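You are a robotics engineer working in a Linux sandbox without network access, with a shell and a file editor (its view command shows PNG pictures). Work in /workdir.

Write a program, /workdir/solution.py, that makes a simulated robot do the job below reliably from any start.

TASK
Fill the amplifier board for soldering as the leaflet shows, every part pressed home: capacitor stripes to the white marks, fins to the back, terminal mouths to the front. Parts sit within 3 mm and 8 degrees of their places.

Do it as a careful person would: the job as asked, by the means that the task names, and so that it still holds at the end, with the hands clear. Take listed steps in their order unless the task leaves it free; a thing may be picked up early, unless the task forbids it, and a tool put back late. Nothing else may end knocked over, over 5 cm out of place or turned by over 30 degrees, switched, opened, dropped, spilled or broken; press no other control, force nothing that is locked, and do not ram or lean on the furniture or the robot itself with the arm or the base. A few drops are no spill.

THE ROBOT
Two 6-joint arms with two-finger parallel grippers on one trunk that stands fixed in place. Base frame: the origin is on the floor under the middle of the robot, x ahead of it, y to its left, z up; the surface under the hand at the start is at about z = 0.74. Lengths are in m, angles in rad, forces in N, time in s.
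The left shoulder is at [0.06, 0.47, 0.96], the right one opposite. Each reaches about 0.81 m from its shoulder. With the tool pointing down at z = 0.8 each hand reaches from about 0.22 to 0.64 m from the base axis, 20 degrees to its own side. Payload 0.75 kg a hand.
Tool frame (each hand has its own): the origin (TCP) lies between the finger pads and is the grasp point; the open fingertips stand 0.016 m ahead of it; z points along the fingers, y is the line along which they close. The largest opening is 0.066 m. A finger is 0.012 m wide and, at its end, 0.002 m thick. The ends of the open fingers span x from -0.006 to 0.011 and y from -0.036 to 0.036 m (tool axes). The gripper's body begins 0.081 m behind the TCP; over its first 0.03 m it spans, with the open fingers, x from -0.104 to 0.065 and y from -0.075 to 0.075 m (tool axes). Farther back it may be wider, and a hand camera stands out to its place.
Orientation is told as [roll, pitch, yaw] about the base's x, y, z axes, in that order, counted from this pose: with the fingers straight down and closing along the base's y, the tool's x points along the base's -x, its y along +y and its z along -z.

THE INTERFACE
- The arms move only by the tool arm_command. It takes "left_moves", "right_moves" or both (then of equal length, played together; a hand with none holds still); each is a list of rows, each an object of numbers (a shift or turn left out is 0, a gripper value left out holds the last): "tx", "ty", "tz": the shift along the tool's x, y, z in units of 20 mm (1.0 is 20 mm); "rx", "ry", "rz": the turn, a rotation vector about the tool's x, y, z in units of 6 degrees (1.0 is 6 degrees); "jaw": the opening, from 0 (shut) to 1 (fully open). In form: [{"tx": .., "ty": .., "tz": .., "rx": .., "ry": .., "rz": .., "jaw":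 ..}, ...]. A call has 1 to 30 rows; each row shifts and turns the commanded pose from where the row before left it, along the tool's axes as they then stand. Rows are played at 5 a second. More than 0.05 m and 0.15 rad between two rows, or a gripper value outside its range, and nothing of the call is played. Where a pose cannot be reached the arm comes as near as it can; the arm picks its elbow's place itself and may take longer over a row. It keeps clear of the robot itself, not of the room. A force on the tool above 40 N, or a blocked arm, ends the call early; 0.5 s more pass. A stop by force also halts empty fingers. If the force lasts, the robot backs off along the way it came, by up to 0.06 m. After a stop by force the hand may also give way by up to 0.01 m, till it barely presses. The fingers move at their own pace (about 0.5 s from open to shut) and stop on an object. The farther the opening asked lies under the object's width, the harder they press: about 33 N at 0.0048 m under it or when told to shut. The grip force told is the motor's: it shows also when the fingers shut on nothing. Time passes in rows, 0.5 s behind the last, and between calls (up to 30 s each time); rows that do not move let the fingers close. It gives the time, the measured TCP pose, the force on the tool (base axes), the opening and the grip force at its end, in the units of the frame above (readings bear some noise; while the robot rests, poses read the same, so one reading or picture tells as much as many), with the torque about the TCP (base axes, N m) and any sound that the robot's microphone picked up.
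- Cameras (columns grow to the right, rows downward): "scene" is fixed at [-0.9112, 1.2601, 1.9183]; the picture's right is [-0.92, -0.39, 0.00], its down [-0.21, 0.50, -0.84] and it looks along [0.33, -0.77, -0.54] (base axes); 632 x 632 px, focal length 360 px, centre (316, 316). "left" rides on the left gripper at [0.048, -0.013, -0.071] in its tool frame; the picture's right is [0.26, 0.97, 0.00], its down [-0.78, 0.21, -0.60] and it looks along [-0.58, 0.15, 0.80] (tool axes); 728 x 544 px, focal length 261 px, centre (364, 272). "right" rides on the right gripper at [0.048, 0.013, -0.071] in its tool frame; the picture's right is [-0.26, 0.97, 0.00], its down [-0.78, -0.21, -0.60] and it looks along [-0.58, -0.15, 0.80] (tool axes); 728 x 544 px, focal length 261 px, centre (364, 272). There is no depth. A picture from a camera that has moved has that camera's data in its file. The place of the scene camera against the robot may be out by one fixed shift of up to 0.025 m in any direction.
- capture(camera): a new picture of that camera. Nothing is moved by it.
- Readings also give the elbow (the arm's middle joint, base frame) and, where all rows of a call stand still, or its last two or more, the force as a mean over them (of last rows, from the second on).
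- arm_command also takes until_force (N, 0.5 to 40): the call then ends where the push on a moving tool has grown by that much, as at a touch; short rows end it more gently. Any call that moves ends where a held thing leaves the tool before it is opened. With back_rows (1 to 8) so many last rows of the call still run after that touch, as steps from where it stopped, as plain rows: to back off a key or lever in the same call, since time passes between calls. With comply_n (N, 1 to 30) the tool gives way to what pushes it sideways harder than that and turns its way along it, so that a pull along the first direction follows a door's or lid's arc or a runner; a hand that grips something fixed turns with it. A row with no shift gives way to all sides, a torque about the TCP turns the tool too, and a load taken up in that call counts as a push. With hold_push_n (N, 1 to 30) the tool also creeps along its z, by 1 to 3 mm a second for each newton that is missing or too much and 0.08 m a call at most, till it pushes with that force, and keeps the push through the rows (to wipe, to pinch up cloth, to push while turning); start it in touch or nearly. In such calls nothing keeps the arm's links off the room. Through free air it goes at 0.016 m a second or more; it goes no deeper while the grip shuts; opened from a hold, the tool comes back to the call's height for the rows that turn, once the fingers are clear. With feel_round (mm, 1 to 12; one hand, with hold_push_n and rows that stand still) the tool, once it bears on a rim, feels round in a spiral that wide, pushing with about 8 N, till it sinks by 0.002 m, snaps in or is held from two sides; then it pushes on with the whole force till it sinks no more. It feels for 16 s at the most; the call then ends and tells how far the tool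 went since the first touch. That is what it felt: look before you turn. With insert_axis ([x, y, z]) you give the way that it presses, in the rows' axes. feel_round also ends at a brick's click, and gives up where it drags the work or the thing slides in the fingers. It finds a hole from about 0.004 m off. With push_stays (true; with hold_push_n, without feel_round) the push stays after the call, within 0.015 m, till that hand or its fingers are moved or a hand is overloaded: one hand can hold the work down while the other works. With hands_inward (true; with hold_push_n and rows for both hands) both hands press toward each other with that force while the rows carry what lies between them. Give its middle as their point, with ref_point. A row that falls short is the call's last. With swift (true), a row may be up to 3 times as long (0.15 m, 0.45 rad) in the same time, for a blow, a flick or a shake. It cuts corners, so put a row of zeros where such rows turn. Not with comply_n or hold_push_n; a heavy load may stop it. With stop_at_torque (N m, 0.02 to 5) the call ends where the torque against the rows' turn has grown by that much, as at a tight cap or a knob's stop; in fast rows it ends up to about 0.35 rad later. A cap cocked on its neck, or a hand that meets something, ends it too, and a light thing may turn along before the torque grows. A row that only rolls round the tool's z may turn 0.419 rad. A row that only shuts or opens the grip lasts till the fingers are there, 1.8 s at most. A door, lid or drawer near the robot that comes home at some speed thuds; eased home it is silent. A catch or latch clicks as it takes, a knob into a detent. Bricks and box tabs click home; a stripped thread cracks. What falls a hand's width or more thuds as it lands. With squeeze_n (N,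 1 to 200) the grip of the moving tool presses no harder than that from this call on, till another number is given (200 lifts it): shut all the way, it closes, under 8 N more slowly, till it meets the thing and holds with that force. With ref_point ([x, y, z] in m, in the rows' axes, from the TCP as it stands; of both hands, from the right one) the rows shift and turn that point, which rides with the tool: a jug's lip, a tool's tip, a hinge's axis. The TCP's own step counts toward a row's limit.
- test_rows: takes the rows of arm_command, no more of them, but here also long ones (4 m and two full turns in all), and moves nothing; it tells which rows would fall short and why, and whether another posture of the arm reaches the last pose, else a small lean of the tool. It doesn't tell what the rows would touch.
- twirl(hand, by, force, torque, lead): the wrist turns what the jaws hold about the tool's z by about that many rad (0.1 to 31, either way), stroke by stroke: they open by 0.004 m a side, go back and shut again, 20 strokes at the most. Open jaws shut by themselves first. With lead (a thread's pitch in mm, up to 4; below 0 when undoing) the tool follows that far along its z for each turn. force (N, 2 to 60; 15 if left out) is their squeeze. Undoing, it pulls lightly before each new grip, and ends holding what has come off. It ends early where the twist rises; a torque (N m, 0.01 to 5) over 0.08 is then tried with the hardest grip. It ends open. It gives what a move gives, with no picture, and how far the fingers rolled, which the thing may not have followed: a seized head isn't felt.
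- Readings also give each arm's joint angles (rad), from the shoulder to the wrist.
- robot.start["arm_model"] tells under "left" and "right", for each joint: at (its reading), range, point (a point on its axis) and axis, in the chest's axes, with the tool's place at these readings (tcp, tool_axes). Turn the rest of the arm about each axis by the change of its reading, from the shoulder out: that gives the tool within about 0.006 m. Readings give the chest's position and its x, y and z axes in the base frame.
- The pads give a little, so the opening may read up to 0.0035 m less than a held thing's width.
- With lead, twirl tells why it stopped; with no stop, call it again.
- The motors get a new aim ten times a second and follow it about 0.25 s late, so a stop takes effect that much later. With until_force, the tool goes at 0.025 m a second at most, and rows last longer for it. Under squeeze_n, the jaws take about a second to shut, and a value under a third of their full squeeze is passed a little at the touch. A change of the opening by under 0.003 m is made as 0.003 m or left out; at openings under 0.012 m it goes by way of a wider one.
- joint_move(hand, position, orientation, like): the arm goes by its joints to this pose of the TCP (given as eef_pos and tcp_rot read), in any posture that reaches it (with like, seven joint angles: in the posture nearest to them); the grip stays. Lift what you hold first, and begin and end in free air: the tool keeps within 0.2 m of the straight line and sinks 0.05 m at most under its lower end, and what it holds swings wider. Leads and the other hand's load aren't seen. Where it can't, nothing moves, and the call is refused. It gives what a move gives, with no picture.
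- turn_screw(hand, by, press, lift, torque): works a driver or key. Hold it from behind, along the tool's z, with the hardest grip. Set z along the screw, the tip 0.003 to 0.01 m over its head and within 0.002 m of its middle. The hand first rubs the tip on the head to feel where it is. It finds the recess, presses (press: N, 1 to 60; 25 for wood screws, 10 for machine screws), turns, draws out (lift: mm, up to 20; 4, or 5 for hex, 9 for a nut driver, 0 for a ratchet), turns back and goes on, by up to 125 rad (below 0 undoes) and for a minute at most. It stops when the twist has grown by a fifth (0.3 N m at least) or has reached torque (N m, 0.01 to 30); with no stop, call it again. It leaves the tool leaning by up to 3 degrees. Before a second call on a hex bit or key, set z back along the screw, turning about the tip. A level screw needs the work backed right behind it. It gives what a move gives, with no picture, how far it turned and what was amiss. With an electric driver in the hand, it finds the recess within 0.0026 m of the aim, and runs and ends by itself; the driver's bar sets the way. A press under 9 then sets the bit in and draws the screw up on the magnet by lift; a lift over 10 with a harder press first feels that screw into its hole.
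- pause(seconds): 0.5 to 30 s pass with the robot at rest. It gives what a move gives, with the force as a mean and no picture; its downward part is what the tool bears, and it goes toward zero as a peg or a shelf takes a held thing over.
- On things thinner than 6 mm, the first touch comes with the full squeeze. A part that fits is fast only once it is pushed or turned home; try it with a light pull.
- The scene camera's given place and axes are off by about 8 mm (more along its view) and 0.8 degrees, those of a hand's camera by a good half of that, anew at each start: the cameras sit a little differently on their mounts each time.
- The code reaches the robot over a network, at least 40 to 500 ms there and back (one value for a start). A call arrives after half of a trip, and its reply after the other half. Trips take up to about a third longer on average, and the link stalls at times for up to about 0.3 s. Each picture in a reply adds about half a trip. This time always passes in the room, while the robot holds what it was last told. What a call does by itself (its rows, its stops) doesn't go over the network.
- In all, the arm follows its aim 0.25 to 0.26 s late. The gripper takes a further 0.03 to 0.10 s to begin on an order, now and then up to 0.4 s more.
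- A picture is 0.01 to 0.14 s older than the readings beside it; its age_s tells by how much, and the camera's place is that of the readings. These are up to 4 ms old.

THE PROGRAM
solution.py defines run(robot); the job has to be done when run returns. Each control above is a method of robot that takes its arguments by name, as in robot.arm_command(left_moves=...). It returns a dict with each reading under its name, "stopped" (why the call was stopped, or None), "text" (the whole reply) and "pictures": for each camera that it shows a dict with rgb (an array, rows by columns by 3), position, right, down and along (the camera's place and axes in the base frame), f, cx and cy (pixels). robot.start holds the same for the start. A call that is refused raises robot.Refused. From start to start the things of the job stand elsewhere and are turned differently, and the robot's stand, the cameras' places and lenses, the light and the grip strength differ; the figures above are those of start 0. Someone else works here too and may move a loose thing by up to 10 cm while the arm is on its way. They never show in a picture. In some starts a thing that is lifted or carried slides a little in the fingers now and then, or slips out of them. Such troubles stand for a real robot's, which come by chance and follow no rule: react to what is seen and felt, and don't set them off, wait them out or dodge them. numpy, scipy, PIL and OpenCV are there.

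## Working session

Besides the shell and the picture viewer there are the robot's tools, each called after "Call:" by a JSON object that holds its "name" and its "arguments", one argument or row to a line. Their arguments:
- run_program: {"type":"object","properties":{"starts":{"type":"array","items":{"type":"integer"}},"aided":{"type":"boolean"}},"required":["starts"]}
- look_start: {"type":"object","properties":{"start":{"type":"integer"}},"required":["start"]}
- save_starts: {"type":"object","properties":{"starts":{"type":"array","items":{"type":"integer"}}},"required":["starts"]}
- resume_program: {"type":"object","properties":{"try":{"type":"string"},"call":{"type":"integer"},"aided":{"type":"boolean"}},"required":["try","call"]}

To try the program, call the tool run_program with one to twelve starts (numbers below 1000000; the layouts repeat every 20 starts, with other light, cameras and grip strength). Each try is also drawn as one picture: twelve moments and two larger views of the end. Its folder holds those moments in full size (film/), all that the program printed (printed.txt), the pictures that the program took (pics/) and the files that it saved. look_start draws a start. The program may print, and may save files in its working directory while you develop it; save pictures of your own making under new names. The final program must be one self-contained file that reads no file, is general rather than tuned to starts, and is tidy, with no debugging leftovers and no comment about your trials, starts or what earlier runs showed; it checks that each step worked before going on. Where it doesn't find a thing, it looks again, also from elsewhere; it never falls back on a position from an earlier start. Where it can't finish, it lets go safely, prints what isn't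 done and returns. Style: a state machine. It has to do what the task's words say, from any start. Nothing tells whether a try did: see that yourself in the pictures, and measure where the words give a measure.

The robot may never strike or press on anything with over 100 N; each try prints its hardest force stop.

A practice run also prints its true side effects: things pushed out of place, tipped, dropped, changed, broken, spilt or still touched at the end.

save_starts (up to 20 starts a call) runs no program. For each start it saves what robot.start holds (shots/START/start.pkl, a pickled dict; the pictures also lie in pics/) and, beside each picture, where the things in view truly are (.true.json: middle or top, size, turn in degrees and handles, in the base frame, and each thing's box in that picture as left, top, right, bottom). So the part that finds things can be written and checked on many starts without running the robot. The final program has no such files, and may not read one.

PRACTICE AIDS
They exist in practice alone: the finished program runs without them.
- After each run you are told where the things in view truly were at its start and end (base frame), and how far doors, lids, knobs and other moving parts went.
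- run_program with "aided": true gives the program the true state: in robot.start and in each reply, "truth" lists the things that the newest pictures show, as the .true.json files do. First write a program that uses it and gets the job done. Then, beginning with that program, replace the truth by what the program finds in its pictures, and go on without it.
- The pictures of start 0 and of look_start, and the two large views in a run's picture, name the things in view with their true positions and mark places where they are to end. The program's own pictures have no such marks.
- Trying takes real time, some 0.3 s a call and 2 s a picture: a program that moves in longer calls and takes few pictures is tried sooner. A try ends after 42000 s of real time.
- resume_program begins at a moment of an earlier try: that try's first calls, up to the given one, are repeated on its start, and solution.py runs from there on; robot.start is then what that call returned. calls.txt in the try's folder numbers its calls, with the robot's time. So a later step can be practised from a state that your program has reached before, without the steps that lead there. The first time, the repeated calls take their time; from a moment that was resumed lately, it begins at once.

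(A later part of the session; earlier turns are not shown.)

```bash
cd /workdir/dev && cat src/20_edges* src/30_things*
```

```text
# ---------------------------------------------------------------- fitting shapes to pictures

STEP, LINE, ANY = 0, 1, 2      # an edge that is brighter inside, a thin bright line, any change of colour


class View:
    """A picture with the pose of its camera and a mask of the pixels that may be used."""

    def __init__(self, picture, camera):
        self.rgb = picture["rgb"].astype(np.float32)
        self.f = picture["f"]
        self.centre = np.array([picture["cx"], picture["cy"]]) - 0.5
        self.camera = camera
        self.free = np.ones(self.rgb.shape[:2], bool)
        self.fits = []

    def project(self, points):
        local = apply(inv(self.camera), points)
        depth = np.maximum(local[..., 2:], 1e-4)
        return self.centre + self.f * local[..., :2] / depth, local[..., 2]

    def usable(self, points, margin=3):
        pixels, depth = self.project(points)
        height, width = self.free.shape
        inside = (depth > 0.01) & (pixels > margin).all(-1) & (pixels < (width - 1 - margin, height - 1 - margin)).all(-1)
        index = np.rint(pixels * inside[..., None]).astype(int)
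        return inside & self.free[index[..., 1], index[..., 0]]

    def colours(self, pixels):
        grid = pixels.astype(np.float32).reshape(len(pixels), -1, 2)
        return cv2.remap(self.rgb, grid, None, cv2.INTER_LINEAR, borderMode=cv2.BORDER_REPLICATE).reshape(pixels.shape[:-1] + (3,))


def edge_points(points, along, inward, kind, mix=(1, 1, 1)):
    """Rows of: point, direction, inner side, colour mix that shows the edge, kind."""
    rows = np.empty((len(points), 13))
    rows[:, 0:3], rows[:, 3:6], rows[:, 6:9], rows[:, 9:12], rows[:, 12] = points, along, inward, unit(np.array(mix, float)), kind
    return rows


def segment(start, end, inward, kind, mix=(1, 1, 1), pitch=1.5 * MM):
    start, end = np.array(start, float), np.array(end, float)
    count = max(1, int(round(np.linalg.norm(end - start) / pitch)) - 1)
    share = (np.arange(count) + 1) / (count + 1)
    return edge_points(start + share[:, None] * (end - start), unit(end - start), inward, kind, mix)


def arc(centre, radius, kind, mix=(1, 1, 1), span=(0, 2 * np.pi), pitch=1.5 * MM):
    count = max(4, int(radius * (span[1] - span[0]) / pitch))
    angle = span[0] + (np.arange(count) + 0.5) / count * (span[1] - span[0])
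    outward = np.c_[np.cos(angle), np.sin(angle), np.zeros(count)]
    return edge_points(centre + radius * outward, np.cross(EZ, outward), -outward, kind, mix)


def rectangle(centre, size, kind, mix=(1, 1, 1), pitch=1.5 * MM):
    a, b = EX * size[0] / 2, EY * size[1] / 2
    return np.vstack([segment(centre + p - q, centre + p + q, -unit(p), kind, mix, pitch)
                      for p, q in ((a, b), (-a, b), (b, a), (-b, a))])


def carried(frame, edges):
    result = edges.copy()
    result[:, 0:3] = apply(frame, edges[:, 0:3])
    result[:, 3:6] = edges[:, 3:6] @ frame[:3, :3].T
    result[:, 6:9] = edges[:, 6:9] @ frame[:3, :3].T
    return result


class Box:
    """An upright box between two corners."""

    def __init__(self, low, high):
        self.low, self.high = np.minimum(low, high) * MM, np.maximum(low, high) * MM
        self.height = self.high[2]

    def distance(self, points):
        beyond = np.maximum(self.low - points, points - self.high)
        return np.linalg.norm(np.maximum(beyond, 0), axis=1) + np.minimum(beyond.max(1), 0)

    def hides(self, eye, points, grow):
        ray = points - eye
        ray = np.where(np.abs(ray) < 1e-9, 1e-9, ray)
        a, b = (self.low - grow - eye) / ray, (self.high + grow - eye) / ray
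        near, far = np.minimum(a, b).max(1), np.maximum(a, b).min(1)
        return (near < far) & (near < 1) & (far > 0)

    def edges(self, eye, kind=ANY, mix=(1, 1, 1), creases=True, pitch=1.5 * MM):
        rows, corner = [np.empty((0, 13))], (self.low, self.high)
        for along in range(3):
            i, j = (along + 1) % 3, (along + 2) % 3
            for si, sj in ((0, 0), (0, 1), (1, 0), (1, 1)):
                start = self.low.copy()
                start[i], start[j] = corner[si][i], corner[sj][j]
                end = start.copy()
                end[along] = self.high[along]
                facing = int((eye[i] > start[i]) == si) + int((eye[j] > start[j]) == sj)
                inward = np.eye(3)[i] * (1 - 2 * si) + np.eye(3)[j] * (1 - 2 * sj)
                if facing == 1:
                    rows.append(segment(start, end, inward, kind, mix, pitch))
                elif facing == 2 and creases:
                    rows.append(segment(start, end, np.eye(3)[i] * (1 - 2 * si) - np.eye(3)[j] * (1 - 2 * sj), ANY, pitch=pitch))
        return np.vstack(rows)


class Rod:
    """An upright cylinder."""

    def __init__(self, radius, bottom, top, x=0.0, y=0.0):
        self.radius, self.bottom, self.top, self.axis = radius * MM, bottom * MM, top * MM, np.array([x, y, 0.0]) * MM
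        self.height = self.top

    def distance(self, points):
        beyond = np.c_[np.hypot(*(points - self.axis)[:, :2].T) - self.radius, np.maximum(self.bottom - points[:, 2], points[:, 2] - self.top)]
        return np.linalg.norm(np.maximum(beyond, 0), axis=1) + np.minimum(beyond.max(1), 0)

    def hides(self, eye, points, grow):
        ray, start = points - eye, eye - self.axis
        a, b = (ray[:, :2] ** 2).sum(1) + 1e-12, ray[:, :2] @ start[:2]
        root = b * b - a * (start[:2] @ start[:2] - max(self.radius + grow, 0) ** 2)
        half = np.sqrt(np.maximum(root, 0))
        rise = np.where(np.abs(ray[:, 2]) < 1e-9, 1e-9, ray[:, 2])
        p, q = (self.bottom - grow - eye[2]) / rise, (self.top + grow - eye[2]) / rise
        near, far = np.maximum((-b - half) / a, np.minimum(p, q)), np.minimum((half - b) / a, np.maximum(p, q))
        return (root > 0) & (near < far) & (near < 1) & (far > 0)

    def edges(self, eye, kind=ANY, mix=(1, 1, 1), creases=True, pitch=1.5 * MM):
        toward = eye - self.axis
        facing = np.arctan2(toward[1], toward[0])
        half = np.arccos(min(1.0, self.radius / np.linalg.norm(toward[:2])))
        near, far = (facing - half, facing + half), (facing + half, facing - half + 2 * np.pi)
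        rows = []
        for side in near:
            outward = np.array([np.cos(side), np.sin(side), 0])
            foot = self.axis + self.radius * outward
            rows.append(segment(foot + self.bottom * EZ, foot + self.top * EZ, -outward, kind, mix, pitch))
        for height, up in ((self.top, 1), (self.bottom, -1)):
            centre = self.axis + height * EZ
            if (eye[2] - height) * up > 0:
                rows.append(arc(centre, self.radius, kind, mix, far, pitch))
                if creases:
                    rows.append(arc(centre, self.radius, ANY, span=near, pitch=pitch))
            else:
                rim = arc(centre, self.radius, kind, mix, near, pitch)
                rim[:, 6:9] = -up * EZ
                rows.append(rim)
        return np.vstack(rows)


class Roll:
    """A cylinder that lies along y at some height."""

    def __init__(self, radius, start, end, height):
        self.rod, self.frame = Rod(radius, start, end), pose(height * MM * EZ, rot(-EX * np.pi / 2))
        self.back, self.height = inv(self.frame), (height + radius) * MM

    def distance(self, points):
        return self.rod.distance(apply(self.back, points))

    def hides(self, eye, points, grow):
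        return self.rod.hides(apply(self.back, eye), apply(self.back, points), grow)

    def edges(self, eye, **style):
        return carried(self.frame, self.rod.edges(apply(self.back, eye), **style))


def unhidden(eye, points, bodies, grow):
    """Which points the eye sees past the bodies, which are pairs of a pose and a list of solids."""
    seen = np.ones(len(points), bool)
    for frame, solids in bodies:
        back = inv(frame)
        local_eye, local = apply(back, eye), apply(back, points)
        for solid in solids:
            seen &= ~solid.hides(local_eye, local, grow)
    return seen


class Profiles:
    """How strongly the picture shows each edge point's kind of edge, along the normal through that point."""
    FINE = 0.5      # pixels from one sample to the next

    def __init__(self, view, edges, pivot, reach, thin=2.5):
        pixels, depth = view.project(edges[:, 0:3])
        tangent = unit(view.project(edges[:, 0:3] + 1e-4 * edges[:, 3:6])[0] - pixels)
        normal = np.c_[-tangent[:, 1], tangent[:, 0]]
        inner = view.project(edges[:, 0:3] + 1e-4 * edges[:, 6:9])[0] - pixels
        normal *= np.where((inner * normal).sum(1) < 0, -1, 1)[:, None]
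        cell = np.c_[np.floor(pixels / thin), np.abs(normal[:, 0]) > 0.7]
        self.index = keep = np.sort(np.unique(cell, axis=0, return_index=True)[1])
        edges, pixels, depth, tangent, normal = edges[keep], pixels[keep], depth[keep], tangent[keep], normal[keep]
        self.edges, self.pixels, self.normal = edges, pixels, normal

        slope = np.c_[normal, -(normal * (pixels - view.centre)).sum(1) / view.f] * (view.f / depth)[:, None]
        slope = slope @ view.camera[:3, :3].T
        self.jacobian = np.c_[slope, np.cross(edges[:, 0:3] - pivot, slope)]

        self.half = int(reach / self.FINE)
        offsets = np.arange(-self.half - 8, self.half + 9) * self.FINE
        line = pixels[:, None] + offsets[None, :, None] * normal[:, None]
        colour = sum(view.colours(line + side * tangent[:, None]) for side in (-1, 0, 1)) / 3
        gain = 130 / (40 + ndimage.maximum_filter1d(ndimage.uniform_filter1d(colour.max(2), 5, axis=1), 13, axis=1))
        mixed = (colour * edges[:, None, 9:12]).sum(2)
        step = 2 * ndimage.gaussian_filter1d(mixed, 1.6, axis=1, order=1)
        ridge = -5 * ndimage.gaussian_filter1d(mixed, 1.8, axis=1, order=2)
        change = 2 * np.linalg.norm(ndimage.gaussian_filter1d(colour, 1.6, axis=1, order=1), axis=2)
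        kind = edges[:, 12:13]
        self.raw = np.where(kind == STEP, step, np.where(kind == LINE, ridge, change))[:, 8:-8]
        level = np.maximum(self.raw, 0) * np.minimum(gain[:, 8:-8], 1.5)
        self.strength = level ** 2 / (level ** 2 + 6.0 ** 2)
        middle = self.raw[:, 1:-1]
        self.peak = np.pad((middle > self.raw[:, :-2]) & (middle >= self.raw[:, 2:]), ((0, 0), (1, 1)))
        self.peak &= self.raw > 0.45 * ndimage.maximum_filter1d(self.raw, 9, axis=1)

    def score(self, steps, blur):
        """For each step of the shape, how well its edges then lie on edges of the picture."""
        peaks = self.strength * self.peak
        field = np.minimum(ndimage.gaussian_filter1d(peaks, blur / self.FINE, axis=1, mode="constant") * 2.5 * blur / self.FINE, 1)
        field = np.pad(field - field.mean(1, keepdims=True), ((0, 0), (1, 1))).astype(np.float32)
        index = np.rint((self.jacobian / self.FINE).astype(np.float32) @ steps.T.astype(np.float32)).astype(np.int32)
        return np.take_along_axis(field, np.clip(index + self.half + 1, 0, 2 * self.half + 2), axis=1).sum(0)

    def match(self, step, width):
        """The offset of the edge that each point belongs to, and its weight."""
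        expected = self.jacobian @ step
        offsets = np.arange(-self.half, self.half + 1) * self.FINE
        merit = self.strength * self.peak / (1 + ((offsets - expected[:, None]) / width) ** 2) ** 2
        best = np.clip(merit.argmax(1), 1, 2 * self.half - 1)
        rows = np.arange(len(best))
        a, b, c = (self.raw[rows, best + k] for k in (-1, 0, 1))
        found = offsets[best] + self.FINE * np.clip(0.5 * (a - c) / np.minimum(a - 2 * b + c, -1e-6), -0.5, 0.5)
        return found, self.strength[rows, best] * self.peak[rows, best] / (1 + ((found - expected) / width) ** 2) ** 2


class Fit:
    """A pose fitted to pictures, its covariance, the number of edge points in view, and the share of them that agree."""
    CHANCE = 0.3

    def __init__(self, frame, covariance, count=0, agreement=0.0):
        self.frame, self.covariance, self.count, self.agreement = frame, covariance, count, agreement
        self.evidence = count * (agreement - self.CHANCE)


def fit_pose(views, outline, prior, covariance, noise=0.6, start=None):
    """Fit a shape's pose. outline(view, frame) gives the edge points that the view would show of it."""
    random = np.random.default_rng(0)
    information = np.linalg.inv(covariance)
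    frame = prior if start is None else start
    for stage, reach in enumerate((None, 7, 4, 3)):
        sets = [(view, outline(view, frame)) for view in views]
        sets = [(view, edges) for view, edges in sets if len(edges) > 3]
        if not sets:
            return Fit(prior, covariance)
        step, scatter = np.zeros(6), np.linalg.cholesky(covariance)
        if stage == 0:
            reach = max(np.percentile(np.linalg.norm(Profiles(view, edges[::5], frame[:3, 3], 1).jacobian @ scatter, axis=1), 70)
                        for view, edges in sets) * 3
            reach = float(np.clip(reach, 5, 45))
        profiles = [Profiles(view, edges, frame[:3, 3], reach, 2.5 if stage else 4.0) for view, edges in sets]
        offset = difference(frame, prior)
        if stage == 0:
            step = search(profiles, scatter, information, offset, reach, random)
        for width in ((2.5, 1.5, 1.0, 1.0), (1.5, 1.0, 0.8), (1.0, 0.7, 0.7), (0.7, 0.7))[stage]:
            normal, pull, weights = information.copy(), -information @ offset, []
            for each in profiles:
                found, weight = each.match(step, width)
                normal += each.jacobian.T @ (each.jacobian * weight[:, None]) / noise ** 2
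                pull += each.jacobian.T @ (found * weight) / noise ** 2
                weights.append(weight)
            step = np.linalg.solve(normal, pull)
        frame = nudged(frame, step)
        weights = np.concatenate(weights)
        result = Fit(frame, np.linalg.inv(normal), len(weights), weights.mean())
    return result


def search(profiles, scatter, information, offset, reach, random):
    """The best of many random steps, drawn ever closer around the best ones so far."""
    steps = np.vstack([np.zeros(6), random.standard_normal((1500, 6)) @ scatter.T])
    blur = reach / 7
    while True:
        merit = sum(each.score(steps, max(blur, 1.0)) for each in profiles)
        merit -= np.einsum("ij,jk,ik->i", steps + offset, information, steps + offset) * 0.5
        best = steps[np.argsort(-merit)[:25]]
        if blur < 0.8:
            return best[0]
        blur *= 0.65
        shape = np.linalg.cholesky(0.3 * np.cov(best.T) + scatter @ scatter.T * (0.5 * blur / reach) ** 2)
        steps = np.vstack([best, np.repeat(best, 30, axis=0) + random.standard_normal((750, 6)) @ shape.T])




# ---------------------------------------------------------------- the things of the job (sizes in mm)

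BENCH = 0.74
WHITE, DARK = (1, 0.3, 1), (-1, -1, -1)
GREEN, BLUE, PINK = range(3)
FINE = 0.8 * MM
PIN_LENGTH = 7 * MM
HALF_TURN = pose(axes=rot(np.pi * EZ))


def mm(*values):
    return np.array(values, float) * MM


def skin(corners, pitch):
    """Points spread over the hull of some corners."""
    points = []
    for a, b, c in corners[ConvexHull(corners).simplices]:
        count = int(np.ceil(2 * np.linalg.norm([a - b, b - c, c - a], axis=1).max() / pitch))
        points += [a + (b - a) * i / count + (c - a) * j / count for i in range(count + 1) for j in range(count + 1 - i)]
    points = np.vstack([corners, points])
    return points[np.unique(np.floor(points / pitch), axis=0, return_index=True)[1]]


def corners_of(low, high):
    return np.array([(x, y, z) for x in (low[0], high[0]) for y in (low[1], high[1]) for z in (low[2], high[2])]) * MM


def patch(centre, u, v, mix):
    """The rim of a rectangle with the half sides u and v."""
    return np.vstack([segment(centre + p - q, centre + p + q, -unit(p), STEP, mix, FINE) for p, q in ((u, v), (-u, v), (v, u), (-v, u))])


class Kind:
    """A kind of part. Its frame lies at its seat, between the pins, with the axes that it has on the finished board.

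    marks are pairs of a surface's normal and edges on that surface; a polar part fits only one way round.
    feet are the points that touch first; from there it has depth to go.
    holds tell how the fingers may close on it: the hand's heading in degrees, the middle, the width, and a cost.
    """

    def __init__(self, name, pins, solids, marks=(), polar=True, holds=None):
        self.name, self.pins, self.solids, self.marks, self.polar = name, mm(*pins), solids, marks, polar
        body = solids[0]
        self.round = isinstance(body, Rod)
        self.height = max(solid.height for solid in solids)
        if holds is None and self.round:
            holds = [(heading, (0, 0), 2 * body.radius / MM, 0) for heading in range(0, 180, 10)]
        elif holds is None:
            depth, width = (body.high - body.low)[:2] / MM
            holds = [(0, (0, 0), width, 3), (90, (0, 0), depth, 0)]
            holds += [(side * np.arctan2(depth, width) / DEG, (0, 0), np.hypot(depth, width), 15) for side in (-1, 1)]
        self.holds = holds
        self.feet, self.depth = (np.outer(self.pins, EY) - PIN_LENGTH * EZ, PIN_LENGTH) if pins else (mm((0, 15, 0), (0, -15, 0)), 3.5 * MM)
        rim = np.vstack([solid.edges(10 * np.array(eye))[:, 0:3] for solid in solids for eye in ((1, 1, 1), (-1, -1, -1))])
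        self.skin = skin(np.vstack([rim] + [self.feet]), 4 * MM)

    def outline(self, eye):
        """The edges that an eye in the part's frame sees."""
        rows = [solid.edges(eye, pitch=FINE, creases=not (self.round and self.polar)) for solid in self.solids]
        rows += [edges for normal, edges in self.marks if unit(eye - edges[0, 0:3]) @ normal > 0.33]
        rows = np.vstack(rows)
        return rows[unhidden(eye, rows[:, 0:3], [(np.eye(4), self.solids)], -0.4 * MM)]


def capacitor(name, pitch, radius, height, lid):
    top, stripe, bright = mm(0, 0, height + 0.15), 33 * DEG, (1, 1, 0.5)
    marks = [(EZ, arc(top, lid * MM, STEP, bright, (np.pi / 2 + 0.7, 2.5 * np.pi - 0.7), FINE))]
    for side in (-1, 1):
        outward = np.array([side * np.sin(stripe), np.cos(stripe), 0])
        inward, spoke = side * np.cross(EZ, outward), unit(np.array([1.0, side, 0])) * 0.87 * lid * MM
        marks += [(EZ, segment(top + outward * lid * MM, top + outward * (radius - 0.6) * MM, inward, STEP, bright, FINE)),
                  (outward, segment((outward * radius + 2 * EZ) * MM, (outward * radius + (height - 1) * EZ) * MM, inward, STEP, bright, FINE)),
                  (EZ, segment(top - spoke, top + spoke, np.cross(EZ, spoke), LINE, DARK, FINE))]
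    return Kind(name, (pitch / 2, -pitch / 2), [Rod(radius - 0.07, 0.4, height - 0.02 * height)], marks)


def block(depth, width, height):
    return Box((-depth / 2, -width / 2, 0), (depth / 2, width / 2, height))


FUSE = Kind("fuse", (), [Roll(4.95, 9.6, 18.9, 5), Roll(4.95, -18.9, -9.6, 5), Roll(4.7, -9.6, 9.6, 5)], polar=False,
            holds=[(90, (0, 0), 9.5, 0)])
TERMINAL = Kind("terminal block", (5, -5), [block(12.8, 19.4, 19)],
                [(EZ, arc(mm(0, y, 19.7), 2.55 * MM, STEP, (1, 0.7, 0), pitch=FINE)) for y in (5, -5)]
                + [(-EX, patch(mm(-6.4, y, 6), mm(0, 3.2, 0), mm(0, 0, 3.6), (0, -0.3, -1))) for y in (5, -5)])
RELAY = Kind("relay", (11, -4, -11), [block(12.5, 28.6, 25.1)], [(EZ, patch(mm(0, 11.6, 25.1), mm(5, 0, 0), mm(0, 1.5, 0), DARK))])
RECTIFIER = Kind("rectifier", (12.5, 2.5, -5, -12.5), [Box((-2.8, -15, 0), (2.8, 11, 21)), Box((-2.8, 11, 0), (2.8, 15, 17))],
                 holds=[(90, (0, 0), 5.6, 0), (0, (0, 0), 30, 10)])
COIL = Kind("coil", (6, -6), [Rod(8.85, 0, 21.1)], polar=False)
RESISTOR = Kind("resistor", (4.5, -4.5), [block(9.85, 13.8, 26)], polar=False)
SLIM = capacitor("slim capacitor", 5.5, 6.5, 24, 4.25)
MEDIUM = capacitor("medium capacitor", 7.5, 9, 32.1, 5.9)
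TRANSISTOR = Kind("transistor", (5.5, 0, -5.5), [Box((2.2, -11.9, 0), (13.4, 11.9, 32.2)), Box((-2.5, -7.75, 0), (2.2, 7.75, 21.3))],
                  holds=[(0, (4.5, 0), 23.8, 3), (90, (5.45, 0), 15.9, 0)]
                  + [(side * heading, (x, -side * y), width, 15) for side in (-1, 1) for heading, x, y, width in ((25, 7.8, 0, 26.3), (41, 6.6, 1, 25.3))])
BIG = capacitor("big capacitor", 10, 14.95, 42, 9.9)
PINNED = (TERMINAL, RELAY, RECTIFIER, COIL, RESISTOR, SLIM, MEDIUM, TRANSISTOR, BIG)

# The leaflet's steps, each with its places on the amplifier board.
LEAFLET = (
    ((FUSE, -43, 113), (FUSE, -43, 62)),
    ((TERMINAL, -43, -82), (TERMINAL, -43, -117)),
    ((RELAY, 43, -112), (RECTIFIER, 0, 110)),
    ((COIL, 0, -108), (COIL, -43, -47)),
    ((RESISTOR, 0, -3), (RESISTOR, 0, 28), (RESISTOR, 0, -34), (RESISTOR, 0, -65)),
    ((SLIM, 0, 62), (SLIM, -43, -15)),
    ((MEDIUM, 43, 23), (MEDIUM, -43, 18)),
    ((TRANSISTOR, 41, -20), (TRANSISTOR, 41, -64)),
    ((BIG, 43, 66), (BIG, 43, 113)),
)
FUSE_SEAT = 4.5     # height of the clips' seats over the board


def print_of(kind, centre):
    """The white print and the holes of one place."""
    boxes = {FUSE: (17.7, 45.7), TERMINAL: (15.6, 22.5), RELAY: (15.7, 31.6), RECTIFIER: (8.6, 32.5), RESISTOR: (12.6, 16.6)}
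    rings = {COIL: 10.75, SLIM: 8.25, MEDIUM: 10.75, BIG: 16.75}
    halved = kind.round and kind.polar
    if kind in boxes:
        rows = [rectangle(centre, mm(*boxes[kind]), LINE, WHITE)]
    elif halved:
        radius = rings[kind] * MM
        rows = [arc(centre, radius, LINE, WHITE, (np.pi + 0.1, 2 * np.pi - 0.1)), arc(centre, radius + 0.4 * MM, STEP, WHITE, (0, np.pi))]
        rows += [segment(centre + side * radius * EX, centre + side * mm(2.5, 0, 0), EY, STEP, WHITE) for side in (-1, 1)]
    elif kind.round:
        rows = [arc(centre, rings[kind] * MM, LINE, WHITE)]
    else:
        rows = [rectangle(centre + mm(9.05, 0, 0), mm(10.2, 27.5), STEP, WHITE), segment(centre + mm(-4.3, -13.3, 0), centre + mm(-4.3, 13.3, 0), EX, LINE, WHITE)]
        rows += [segment(centre + mm(-4.3, y, 0), centre + mm(3.9, y, 0), EY, LINE, WHITE) for y in (-13.3, 13.3)]
    for y in kind.pins:
        rows.append(arc(centre + y * EY, 0.9 * MM, STEP, DARK))
        if y < 0 or not halved:
            rows.append(arc(centre + y * EY, 2.4 * MM, STEP, WHITE, pitch=2.5 * MM))
    return np.vstack(rows)


class Board:
    """The amplifier board in its holder; the frame lies on its top, on the middle row."""
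    LEVEL = BENCH + 51.8 * MM
    PATCHES = ((GREEN, (-90, -165), (90, 165), -1), (GREEN, (-65, -140), (65, 140), 1))
    solids = [Box((-64, -140, -6), (66, 140, -0.6))] + [Box((-42, side * 134, -40), (44, side * 162, 4)) for side in (-1, 1)]
    solids += [Box((-50.5, y + side * 10.5, 0), (-35.5, y + side * 21.5, 14.5)) for kind, _, y in LEAFLET[0] for side in (-1, 1)]
    edges = np.vstack([print_of(kind, mm(x, y, 0)) for step in LEAFLET for kind, x, y in step]
                      + [segment(mm(65.8, -138, 0), mm(65.8, 138, 0), -EX, STEP, (0, 1, -1), 4 * MM)])

    @classmethod
    def outline(cls, eye):
        return cls.edges


class Tray:
    """The blue job board with its slotted strips and the fuses' cradles; the frame lies on the middle of its top."""
    LEVEL = BENCH + 12 * MM
    SIZE = mm(309, 798.6)
    ROWS, SLOT, TOP = (-75, 0, 75), (185, 375), 12.5
    CRADLES, CRADLE_SEAT = ((-105, 45), (-105, -45)), 6.4
    PATCHES = ((BLUE, (-185, -430), (185, 430), -0.5), (BLUE, (-155, -400), (155, 400), 0.3), (PINK, (-155, -400), (155, 400), -1),
               *((PINK, (x - 15, side * 280 - 95), (x + 15, side * 280 + 95), 3) for x in ROWS for side in (-1, 1)))
    strips = [Box((x - 15, side * 185, 0), (x + 15, side * 375, 12.5)) for x in ROWS for side in (-1, 1)]
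    posts = [Box((x + a * 5.5, y + b * 11.4, 0), (x + a * 10, y + b * 18.6, 11)) for x, y in CRADLES for a in (-1, 1) for b in (-1, 1)]
    solids = strips + posts + [Box((-155, -400, -12), (155, 400, -0.6))]
    surroundings = [Box((-400, -900, -60), (400, 900, -12)), Box((200, -260, -12), (400, 260, 330))]       # the bench and the leaflet
    edges = np.vstack([rectangle(np.zeros(3), SIZE, STEP, (-1, 0, 1), 5 * MM), rectangle(np.zeros(3), SIZE - 12.4 * MM, LINE, (1, 1, 0), 5 * MM)]
                      + [segment(mm(x + a * 1.42, side * 186, 12.5), mm(x + a * 1.42, side * 374, 12.5), a * EX, STEP, (1, 0.5, 0.5), 3 * MM)
                         for x in ROWS for side in (-1, 1) for a in (-1, 1)])

    @classmethod
    def outline(cls, eye):
        return np.vstack([cls.edges] + [strip.edges(eye, STEP, (1, 0, -0.7), pitch=2.5 * MM) for strip in cls.strips])


class Hand:
    """The gripper in its tool frame. A finger's y counts outward from half the opening."""
    OPENING, PAD = 66 * MM, mm(2.5, 0, 12)
    FINGER = np.array([(-1.5, 0, 15.5), (6.5, 0.3, 17), (-1.5, 2, 15.5), (6.5, 2.2, 17), (-23.5, 6, -45), (-26, 7, -54), (-22, 7.5, -59), (17.6, 7.8, -59),
                       (25.2, 7.2, -52), (23.8, 6.4, -44.5), (16.6, 27.7, -58.4), (21.9, 21.1, -41.1), (25.2, 25.6, -44.9), (16.9, 21, -29),
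                       (-16.9, 21, -29), (-24, 26, -50)]) * MM
    LINES = (((-1.35, -0.11, 14.8), (-23.3, 6.04, -45.3), (1, 0, -0.3)), ((7.6, 1.0, 16.8), (16.9, 21.0, -29.0), (-1, -0.5, -0.3)))
    FINGER_SKIN = np.vstack([FINGER[:4], skin(FINGER, 4 * MM)])
    BODY = np.vstack([skin(corners_of(*box), 10 * MM) for box in (((-25, -77, -110), (25, 77, -74)), ((-105, -29, -146), (30, 29, -98)),
                                                                  ((-30, -30, -215), (32, 30, -146)))])
    CAMERA = skin(corners_of((-9, -9, -19), (9, 9, 0)), 4 * MM)

    @classmethod
    def points(cls, gap, mount):
        """Points on the surface of the whole hand."""
        fingers = [(cls.FINGER_SKIN + gap / 2 * EY) * (1, side, 1) for side in (-1, 1)]
        return np.vstack(fingers + [cls.BODY, apply(mount, cls.CAMERA)])

    @classmethod
    def fingers(cls, gap):
        return [(cls.FINGER + gap / 2 * EY) * (1, side, 1) for side in (-1, 1)]

    @classmethod
    def outline(cls, gap):
        return np.vstack([segment((mm(*start) + gap / 2 * EY) * (1, side, 1), (mm(*end) + gap / 2 * EY) * (1, side, 1),
                                  np.multiply(inward, (1, side, 1)), STEP, DARK, MM) for start, end, inward in cls.LINES for side in (-1, 1)])
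```

```bash
cd /workdir/dev && cat src/40_arm*
```

```text
# ---------------------------------------------------------------- arms

JOINTS = [0, 1, 3, 4, 5, 6]     # the readings hold one joint that the arm hasn't
DOWN = np.diag([-1.0, 1.0, -1.0])


def cross_matrix(vector):
    return np.array([[0, -vector[2], vector[1]], [vector[2], 0, -vector[0]], [-vector[1], vector[0], 0]])


def lever(offset):
    """Turns the step of a frame into the step of a frame that is fixed to it at this offset."""
    result = np.eye(6)
    result[:3, 3:] = -cross_matrix(offset)
    return result


def both(axes):
    return np.kron(np.eye(2), axes)


class Chain:
    """An arm's joints as its model tells them."""

    def __init__(self, model, chest):
        self.zero, self.range = np.array(model["at"])[JOINTS], np.array(model["range"])[JOINTS]
        self.points, self.axes = np.array(model["point"])[JOINTS] + chest, unit(np.array(model["axis"])[JOINTS])
        self.tool = pose(model["tcp"] + chest, Rotation.from_matrix(np.array(model["tool_axes"]).T).as_matrix())

    def forward(self, joints):
        """The tool's pose and its Jacobian."""
        turn, shift, axes, points = np.eye(3), np.zeros(3), np.empty((6, 3)), np.empty((6, 3))
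        for i in range(6):
            axes[i], points[i] = turn @ self.axes[i], turn @ self.points[i] + shift
            turn = turn @ rot(self.axes[i] * (joints[i] - self.zero[i]))
            shift = points[i] - turn @ self.points[i]
        tool = pose(shift, turn) @ self.tool
        return tool, np.vstack([np.cross(axes, tool[:3, 3] - points).T, axes.T])

    def posture(self, tool):
        """The joints for a pose, with the elbow up and the wrist bent down; None where it is out of reach."""
        shoulder, elbow, wrist = self.points[[1, 2, 4]]
        upper, fore, hand = (np.linalg.norm(link) for link in (elbow - shoulder, wrist - elbow, self.tool[:3, 3] - wrist))
        reach = apply(tool, -hand * EZ) - shoulder
        cosine = (reach @ reach - upper ** 2 - fore ** 2) / (2 * upper * fore)
        if abs(cosine) > 0.999:
            return None
        ahead, bend = np.cross(self.axes[1], EZ), np.arccos(cosine)
        first, second = (np.arctan2(link @ ahead, link[2]) for link in (elbow - shoulder, wrist - elbow))
        slope = np.arctan2(np.hypot(*reach[:2]), reach[2]) - np.arctan2(fore * np.sin(bend), upper + fore * cosine)
        mirror = np.sign(self.axes[0, 2])
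        arm = self.zero[:3] + (mirror * np.arctan2(np.cross(ahead, reach)[2], ahead @ reach), slope - first, bend - second + first)
        rest = self.forward(np.r_[arm, 0, 0, 0])[0][:3, :3].T @ tool[:3, :3]
        return np.r_[arm, Rotation.from_matrix(rest).as_euler("ZYZ") * (mirror, 1, mirror)]

    def inverse(self, tool, joints):
        """The joints for a pose, found from joints nearby; None where it is out of reach."""
        joints = np.array(joints, float)
        for _ in range(40):
            reached, jacobian = self.forward(joints)
            error = difference(tool, reached)
            if np.abs(error).max() < 1e-6:
                return joints
            step = np.linalg.solve(jacobian.T @ jacobian + 1e-7 * np.eye(6), jacobian.T @ error)
            joints += step * min(1, 0.3 / np.abs(step).max())
        return None


class Sighting:
    """What a picture told of a thing's pose in the camera's frame, as a step about the eye.

    predict() gives that pose as the calibration has it, and how the calibration's state moves it.
    """

    def __init__(self, predict, noise, frame, information, pull=0.0):
        self.predict, self.noise, self.frame, self.information, self.pull = predict, noise, frame, information, pull

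    def linearised(self):
        predicted, slope = self.predict()
        return slope, self.pull + self.information @ difference(self.frame @ inv(predicted), np.eye(4))


class Calibration:
    """A Kalman filter for what the readings don't tell.

    For each arm: the joints' offsets, their sag, the step of its base and that of its camera; then the steps of the tray and the board.
    """
    OFFSET, SAG, BASE, MOUNT, SIZE = slice(0, 6), slice(6, 9), slice(9, 15), slice(15, 21), 21
    TRAY, BOARD = slice(42, 48), slice(48, 54)

    def __init__(self):
        arm = np.r_[[0.035] * 6, [0.012] * 3, [6 * MM] * 3, [0.01] * 3, [6 * MM] * 3, [0.55 * DEG] * 3]
        fixture = np.r_[40 * MM, 40 * MM, 0.3 * MM, 0.002, 0.002, 6 * DEG]
        self.prior = np.diag(np.r_[arm, arm, fixture, fixture] ** 2)
        heights = [self.TRAY.start + 2, self.BOARD.start + 2]
        self.prior[np.ix_(heights, heights)] += (8 * MM) ** 2
        self.state, self.covariance = np.zeros(54), self.prior.copy()
        self.first_sightings = []       # kept and solved anew as a whole, until the calibration is settled

    def expected(self, slope, noise):
        return slope @ self.covariance @ slope.T + noise

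    def doubt(self, first, deviations):
        index = first + np.arange(len(deviations))
        self.covariance[index, index] += np.square(deviations)

    def update(self, slope, noise, information, pull):
        gain = self.covariance @ slope.T @ np.linalg.inv(np.eye(6) + information @ self.expected(slope, noise))
        self.state = self.state + gain @ pull
        covariance = self.covariance - gain @ information @ slope @ self.covariance
        self.covariance = (covariance + covariance.T) / 2

    def learn(self, sighting):
        if self.first_sightings is None:
            slope, pull = sighting.linearised()
            self.update(slope, sighting.noise, sighting.information, pull)
        else:
            self.first_sightings.append(sighting)
            self.solve()

    def solve(self):
        for _ in range(3):
            point, terms = self.state, [(sighting, *sighting.linearised()) for sighting in self.first_sightings]
            self.state, self.covariance = np.zeros(len(point)), self.prior
            for sighting, slope, pull in terms:
                self.update(slope, 4 * sighting.noise, sighting.information, pull + sighting.information @ slope @ (point - self.state))

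    def settle(self):
        """From now on follow the sightings one by one, measuring from the tray where it is."""
        self.first_sightings = None
        self.update(np.eye(len(self.state))[self.TRAY], spread(0.1 * MM, 2e-4), 1e12 * np.eye(6), np.zeros(6))


class Arm:
    """One arm: its readings, where its tool truly is, and moves that allow for the play in its joints."""
    PLAY = np.array([5.5, 15.0, 4.0, 3.0, 2.5, 4.0]) * 1e-3       # half the dead band of each joint
    DROOP = np.array([0.0, -14.0, 8.0, 0.0, -6.0, 0.0]) * 1e-3    # aim minus reading in the middle of that band
    STIFFNESS = np.array([78.0, 230.0, 200.0, 52.0, 80.0, 10.0])     # N m per rad

    def __init__(self, robot, name, calibration):
        self.robot, self.name, self.calibration = robot, name, calibration
        self.side = 1 if name == "left" else -1
        self.first = 0 if name == "left" else Calibration.SIZE
        start = robot.start
        self.chain = Chain(start["arm_model"][name], np.array(start["chest position"]))
        self.shoulder = self.chain.points[1]
        self.sounds = ""
        self.read(start)
        self.told_mount = inv(self.told) @ camera_pose(start["pictures"][name])
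        self.aim, self.last_look = self.joints.copy(), self.joints.copy()
        self.lead = np.array([self.DROOP - self.PLAY, self.DROOP + self.PLAY])     # aim minus reading on the way down and up

    def read(self, reply):
        self.joints = np.array(reply[self.name + "_joint angles"])[JOINTS]
        self.refine(pose(reply[self.name + "_eef_pos"], Rotation.from_euler("xyz", reply[self.name + "_tcp_rot"]).as_matrix() @ DOWN))
        self.gap = reply[self.name + "_finger_gap"]
        self.force = np.array(reply.get(self.name + "_mean force", reply[self.name + "_ft_force"]))
        self.sounds += str(reply.get("heard", ""))

    def refine(self, told):
        """Take the joints from a told pose of the tool, which is given more finely than they are."""
        exact = self.chain.inverse(told, self.joints)
        if exact is not None and np.abs(exact - self.joints).max() < 0.04:
            self.joints = exact
        self.told = told

    # where things truly are

    def part(self, piece):
        return self.calibration.state[self.first:self.first + Calibration.SIZE][piece]

    def base(self):
        return nudged(pose(self.shoulder), self.part(Calibration.BASE)) @ pose(-self.shoulder)

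    def sag(self, joints):
        """How each joint's sag moves it; it grows with the reach beyond that joint."""
        result = np.zeros((6, 3))
        result[[1, 2, 4], [0, 1, 2]] = self.chain.forward(joints)[1][2, [1, 2, 4]] / 0.5 + (1.0, 0.7, 0.1)
        return result

    def bend(self, joints):
        return self.part(Calibration.OFFSET) + self.sag(joints) @ self.part(Calibration.SAG)

    def tool_at(self, joints):
        return self.base() @ self.chain.forward(joints + self.bend(joints))[0]

    def joints_for(self, tool, near):
        true = self.chain.inverse(inv(self.base()) @ tool, near + self.bend(near))
        return None if true is None else true - self.bend(true)

    def posture(self, tool, spare=None):
        """The joints for a true pose. With a spare for the shoulder, only such as leave room for corrections."""
        true = self.chain.posture(inv(self.base()) @ tool)
        if true is None:
            return None
        joints = true - self.bend(true)
        room = ((0, 0, 0.28, 0, 1.9, 0), (0, 0, 0, 0, 0, 0)) if spare is None else ((0.1, 0.1, 0.5, 0.1, 2.1, 0.1), (-0.1, -spare, -0.3, -0.1, -0.1, -0.1))
        low, high = self.chain.range.T + room
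        return joints if (joints > low).all() and (joints < high).all() and (spare is None or true[2] > 0.56) else None

    @property
    def tool(self):
        return self.tool_at(self.joints)

    frame = tool

    @property
    def mount(self):
        return nudged(self.told_mount, self.part(Calibration.MOUNT))

    def camera_at(self, joints):
        """The camera's pose, and how the calibration's state moves it."""
        tool, jacobian = self.chain.forward(joints + self.bend(joints))
        base, mount = self.base(), self.mount
        camera = base @ tool @ mount
        turning = both(base[:3, :3]) @ lever(tool[:3, :3] @ mount[:3, 3]) @ jacobian
        slope = np.zeros((6, len(self.calibration.state)))
        slope[:, self.first:self.first + Calibration.SIZE] = np.c_[
            turning, turning @ self.sag(joints), lever(camera[:3, 3] - apply(base, self.shoulder)), both((base @ tool)[:3, :3])]
        return camera, slope

    def seen_from_camera(self):
        """The tool's pose in the camera's frame, and how the calibration's state moves it."""
        slope = np.zeros((6, len(self.calibration.state)))
        slope[:, self.first:self.first + Calibration.SIZE][:, Calibration.MOUNT] = -both(self.mount[:3, :3].T)
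        return inv(self.mount), slope

    # moving

    def play(self, aims, opening=None, still=0):
        """Send the joints' aims as rows. Returns whether they were played to the end."""
        last, rows = self.chain.forward(self.aim)[0], []
        for aim in aims:
            new = self.chain.forward(aim)[0]
            step = difference(new, last)
            count = int(np.ceil(max(np.linalg.norm(step[:3]) / 0.049, np.linalg.norm(step[3:]) / 0.147, 1e-9)))
            for _ in range(count):
                local = both(last[:3, :3].T) @ step / count
                rows.append(dict(zip(("tx", "ty", "tz", "rx", "ry", "rz"), map(float, np.r_[local[:3] / 0.02, local[3:] / (6 * DEG)]))))
                last = nudged(last, step / count)
            self.aim = aim
        rows += [{"tx": 0.0} for _ in range(still)]
        if opening is not None:
            rows[0]["jaw"] = float(np.clip(opening / Hand.OPENING, 0, 1))
        for first in range(0, len(rows), 30):
            reply = self.robot.arm_command(**{self.name + "_moves": rows[first:first + 30]})
            self.read(reply)
            if reply["stopped"] or "out of reach" in reply["text"]:
                self.aim = self.joints.copy()
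                return False
        return True

    def follow(self, path, opening=None, still=0, learn=True):
        """Go through a list of joint readings, each joint's aim leading by its play."""
        lead, anchor, way, aims = np.clip(self.aim - self.joints, *self.lead), self.joints, np.zeros(6), []
        for joints in path:
            moved = np.abs(joints - anchor) > 0.0006
            way = np.where(moved, np.sign(joints - anchor), way)
            anchor = np.where(moved, joints, anchor)
            lead = np.where(way > 0, self.lead[1], np.where(way < 0, self.lead[0], lead))
            aims.append(joints + lead)
        played = self.play(aims, opening, still)
        if learn and played:
            miss = np.clip(path[-1] - self.joints, -0.012, 0.012) * np.abs(way)
            self.lead += miss * np.array([np.where(way < 0, 0.4, 0.15), np.where(way > 0, 0.4, 0.15)])
            middle, half = self.lead.mean(0), np.clip((self.lead[1] - self.lead[0]) / 2, 0.3 * self.PLAY, 1.7 * self.PLAY)
            self.lead = np.array([middle - half, middle + half])
        return played

    def press(self, shift, force, point, rows=1):
        """Aim at the tool's pose moved by a shift, and beyond it by what the joints give under a force at a point."""
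        tool, jacobian = self.chain.forward(self.joints + self.bend(self.joints))
        jacobian = lever(point - self.tool[:3, 3]) @ jacobian
        motion = np.linalg.solve(jacobian.T @ jacobian + np.diag([0, 1, 1, 0, 0, 0]) * 1e-3, jacobian[:3].T @ shift)
        torque = jacobian[:3].T @ force
        way = np.clip((motion + torque / self.STIFFNESS) / (2 * self.PLAY), -1, 1)
        way[1] = np.sign(torque[1])
        aim = self.joints + motion + self.lead.mean(0) + way * (self.lead[1] - self.lead[0]) / 2 + torque / self.STIFFNESS
        aim = np.clip(aim, self.chain.range[:, 0] + 0.01, self.chain.range[:, 1] - 0.01)
        return self.play([self.aim + (aim - self.aim) * (i + 1) / rows for i in range(rows)])

    def line(self, goal, stride=0.02):
        """The joints along the straight line to a pose of the tool; None where it leaves the arm's reach."""
        start, joints, path = self.tool, self.joints, []
        step = difference(goal, start)
        count = int(np.ceil(max(np.linalg.norm(step[:3]) / stride, np.linalg.norm(step[3:]) / 0.1, 1e-9)))
        for i in range(1, count + 1):
            joints = self.joints_for(nudged(start, step * i / count), joints)
            if joints is None:
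                return None
            path.append(joints)
        return path

    def sweep(self, start, goal):
        """The joints along the straight line in their own space."""
        step = difference(self.tool_at(goal), self.tool_at(start))
        count = int(np.ceil(max(np.linalg.norm(step[:3]) / 0.035, np.abs(goal - start).max() / 0.12, np.linalg.norm(step[3:]) / 0.12, 1e-9)))
        return [start + (goal - start) * i / count for i in range(1, count + 1)]


def camera_pose(picture):
    return pose(picture["position"], Rotation.from_matrix(np.array([picture["right"], picture["down"], picture["along"]]).T).as_matrix())
```

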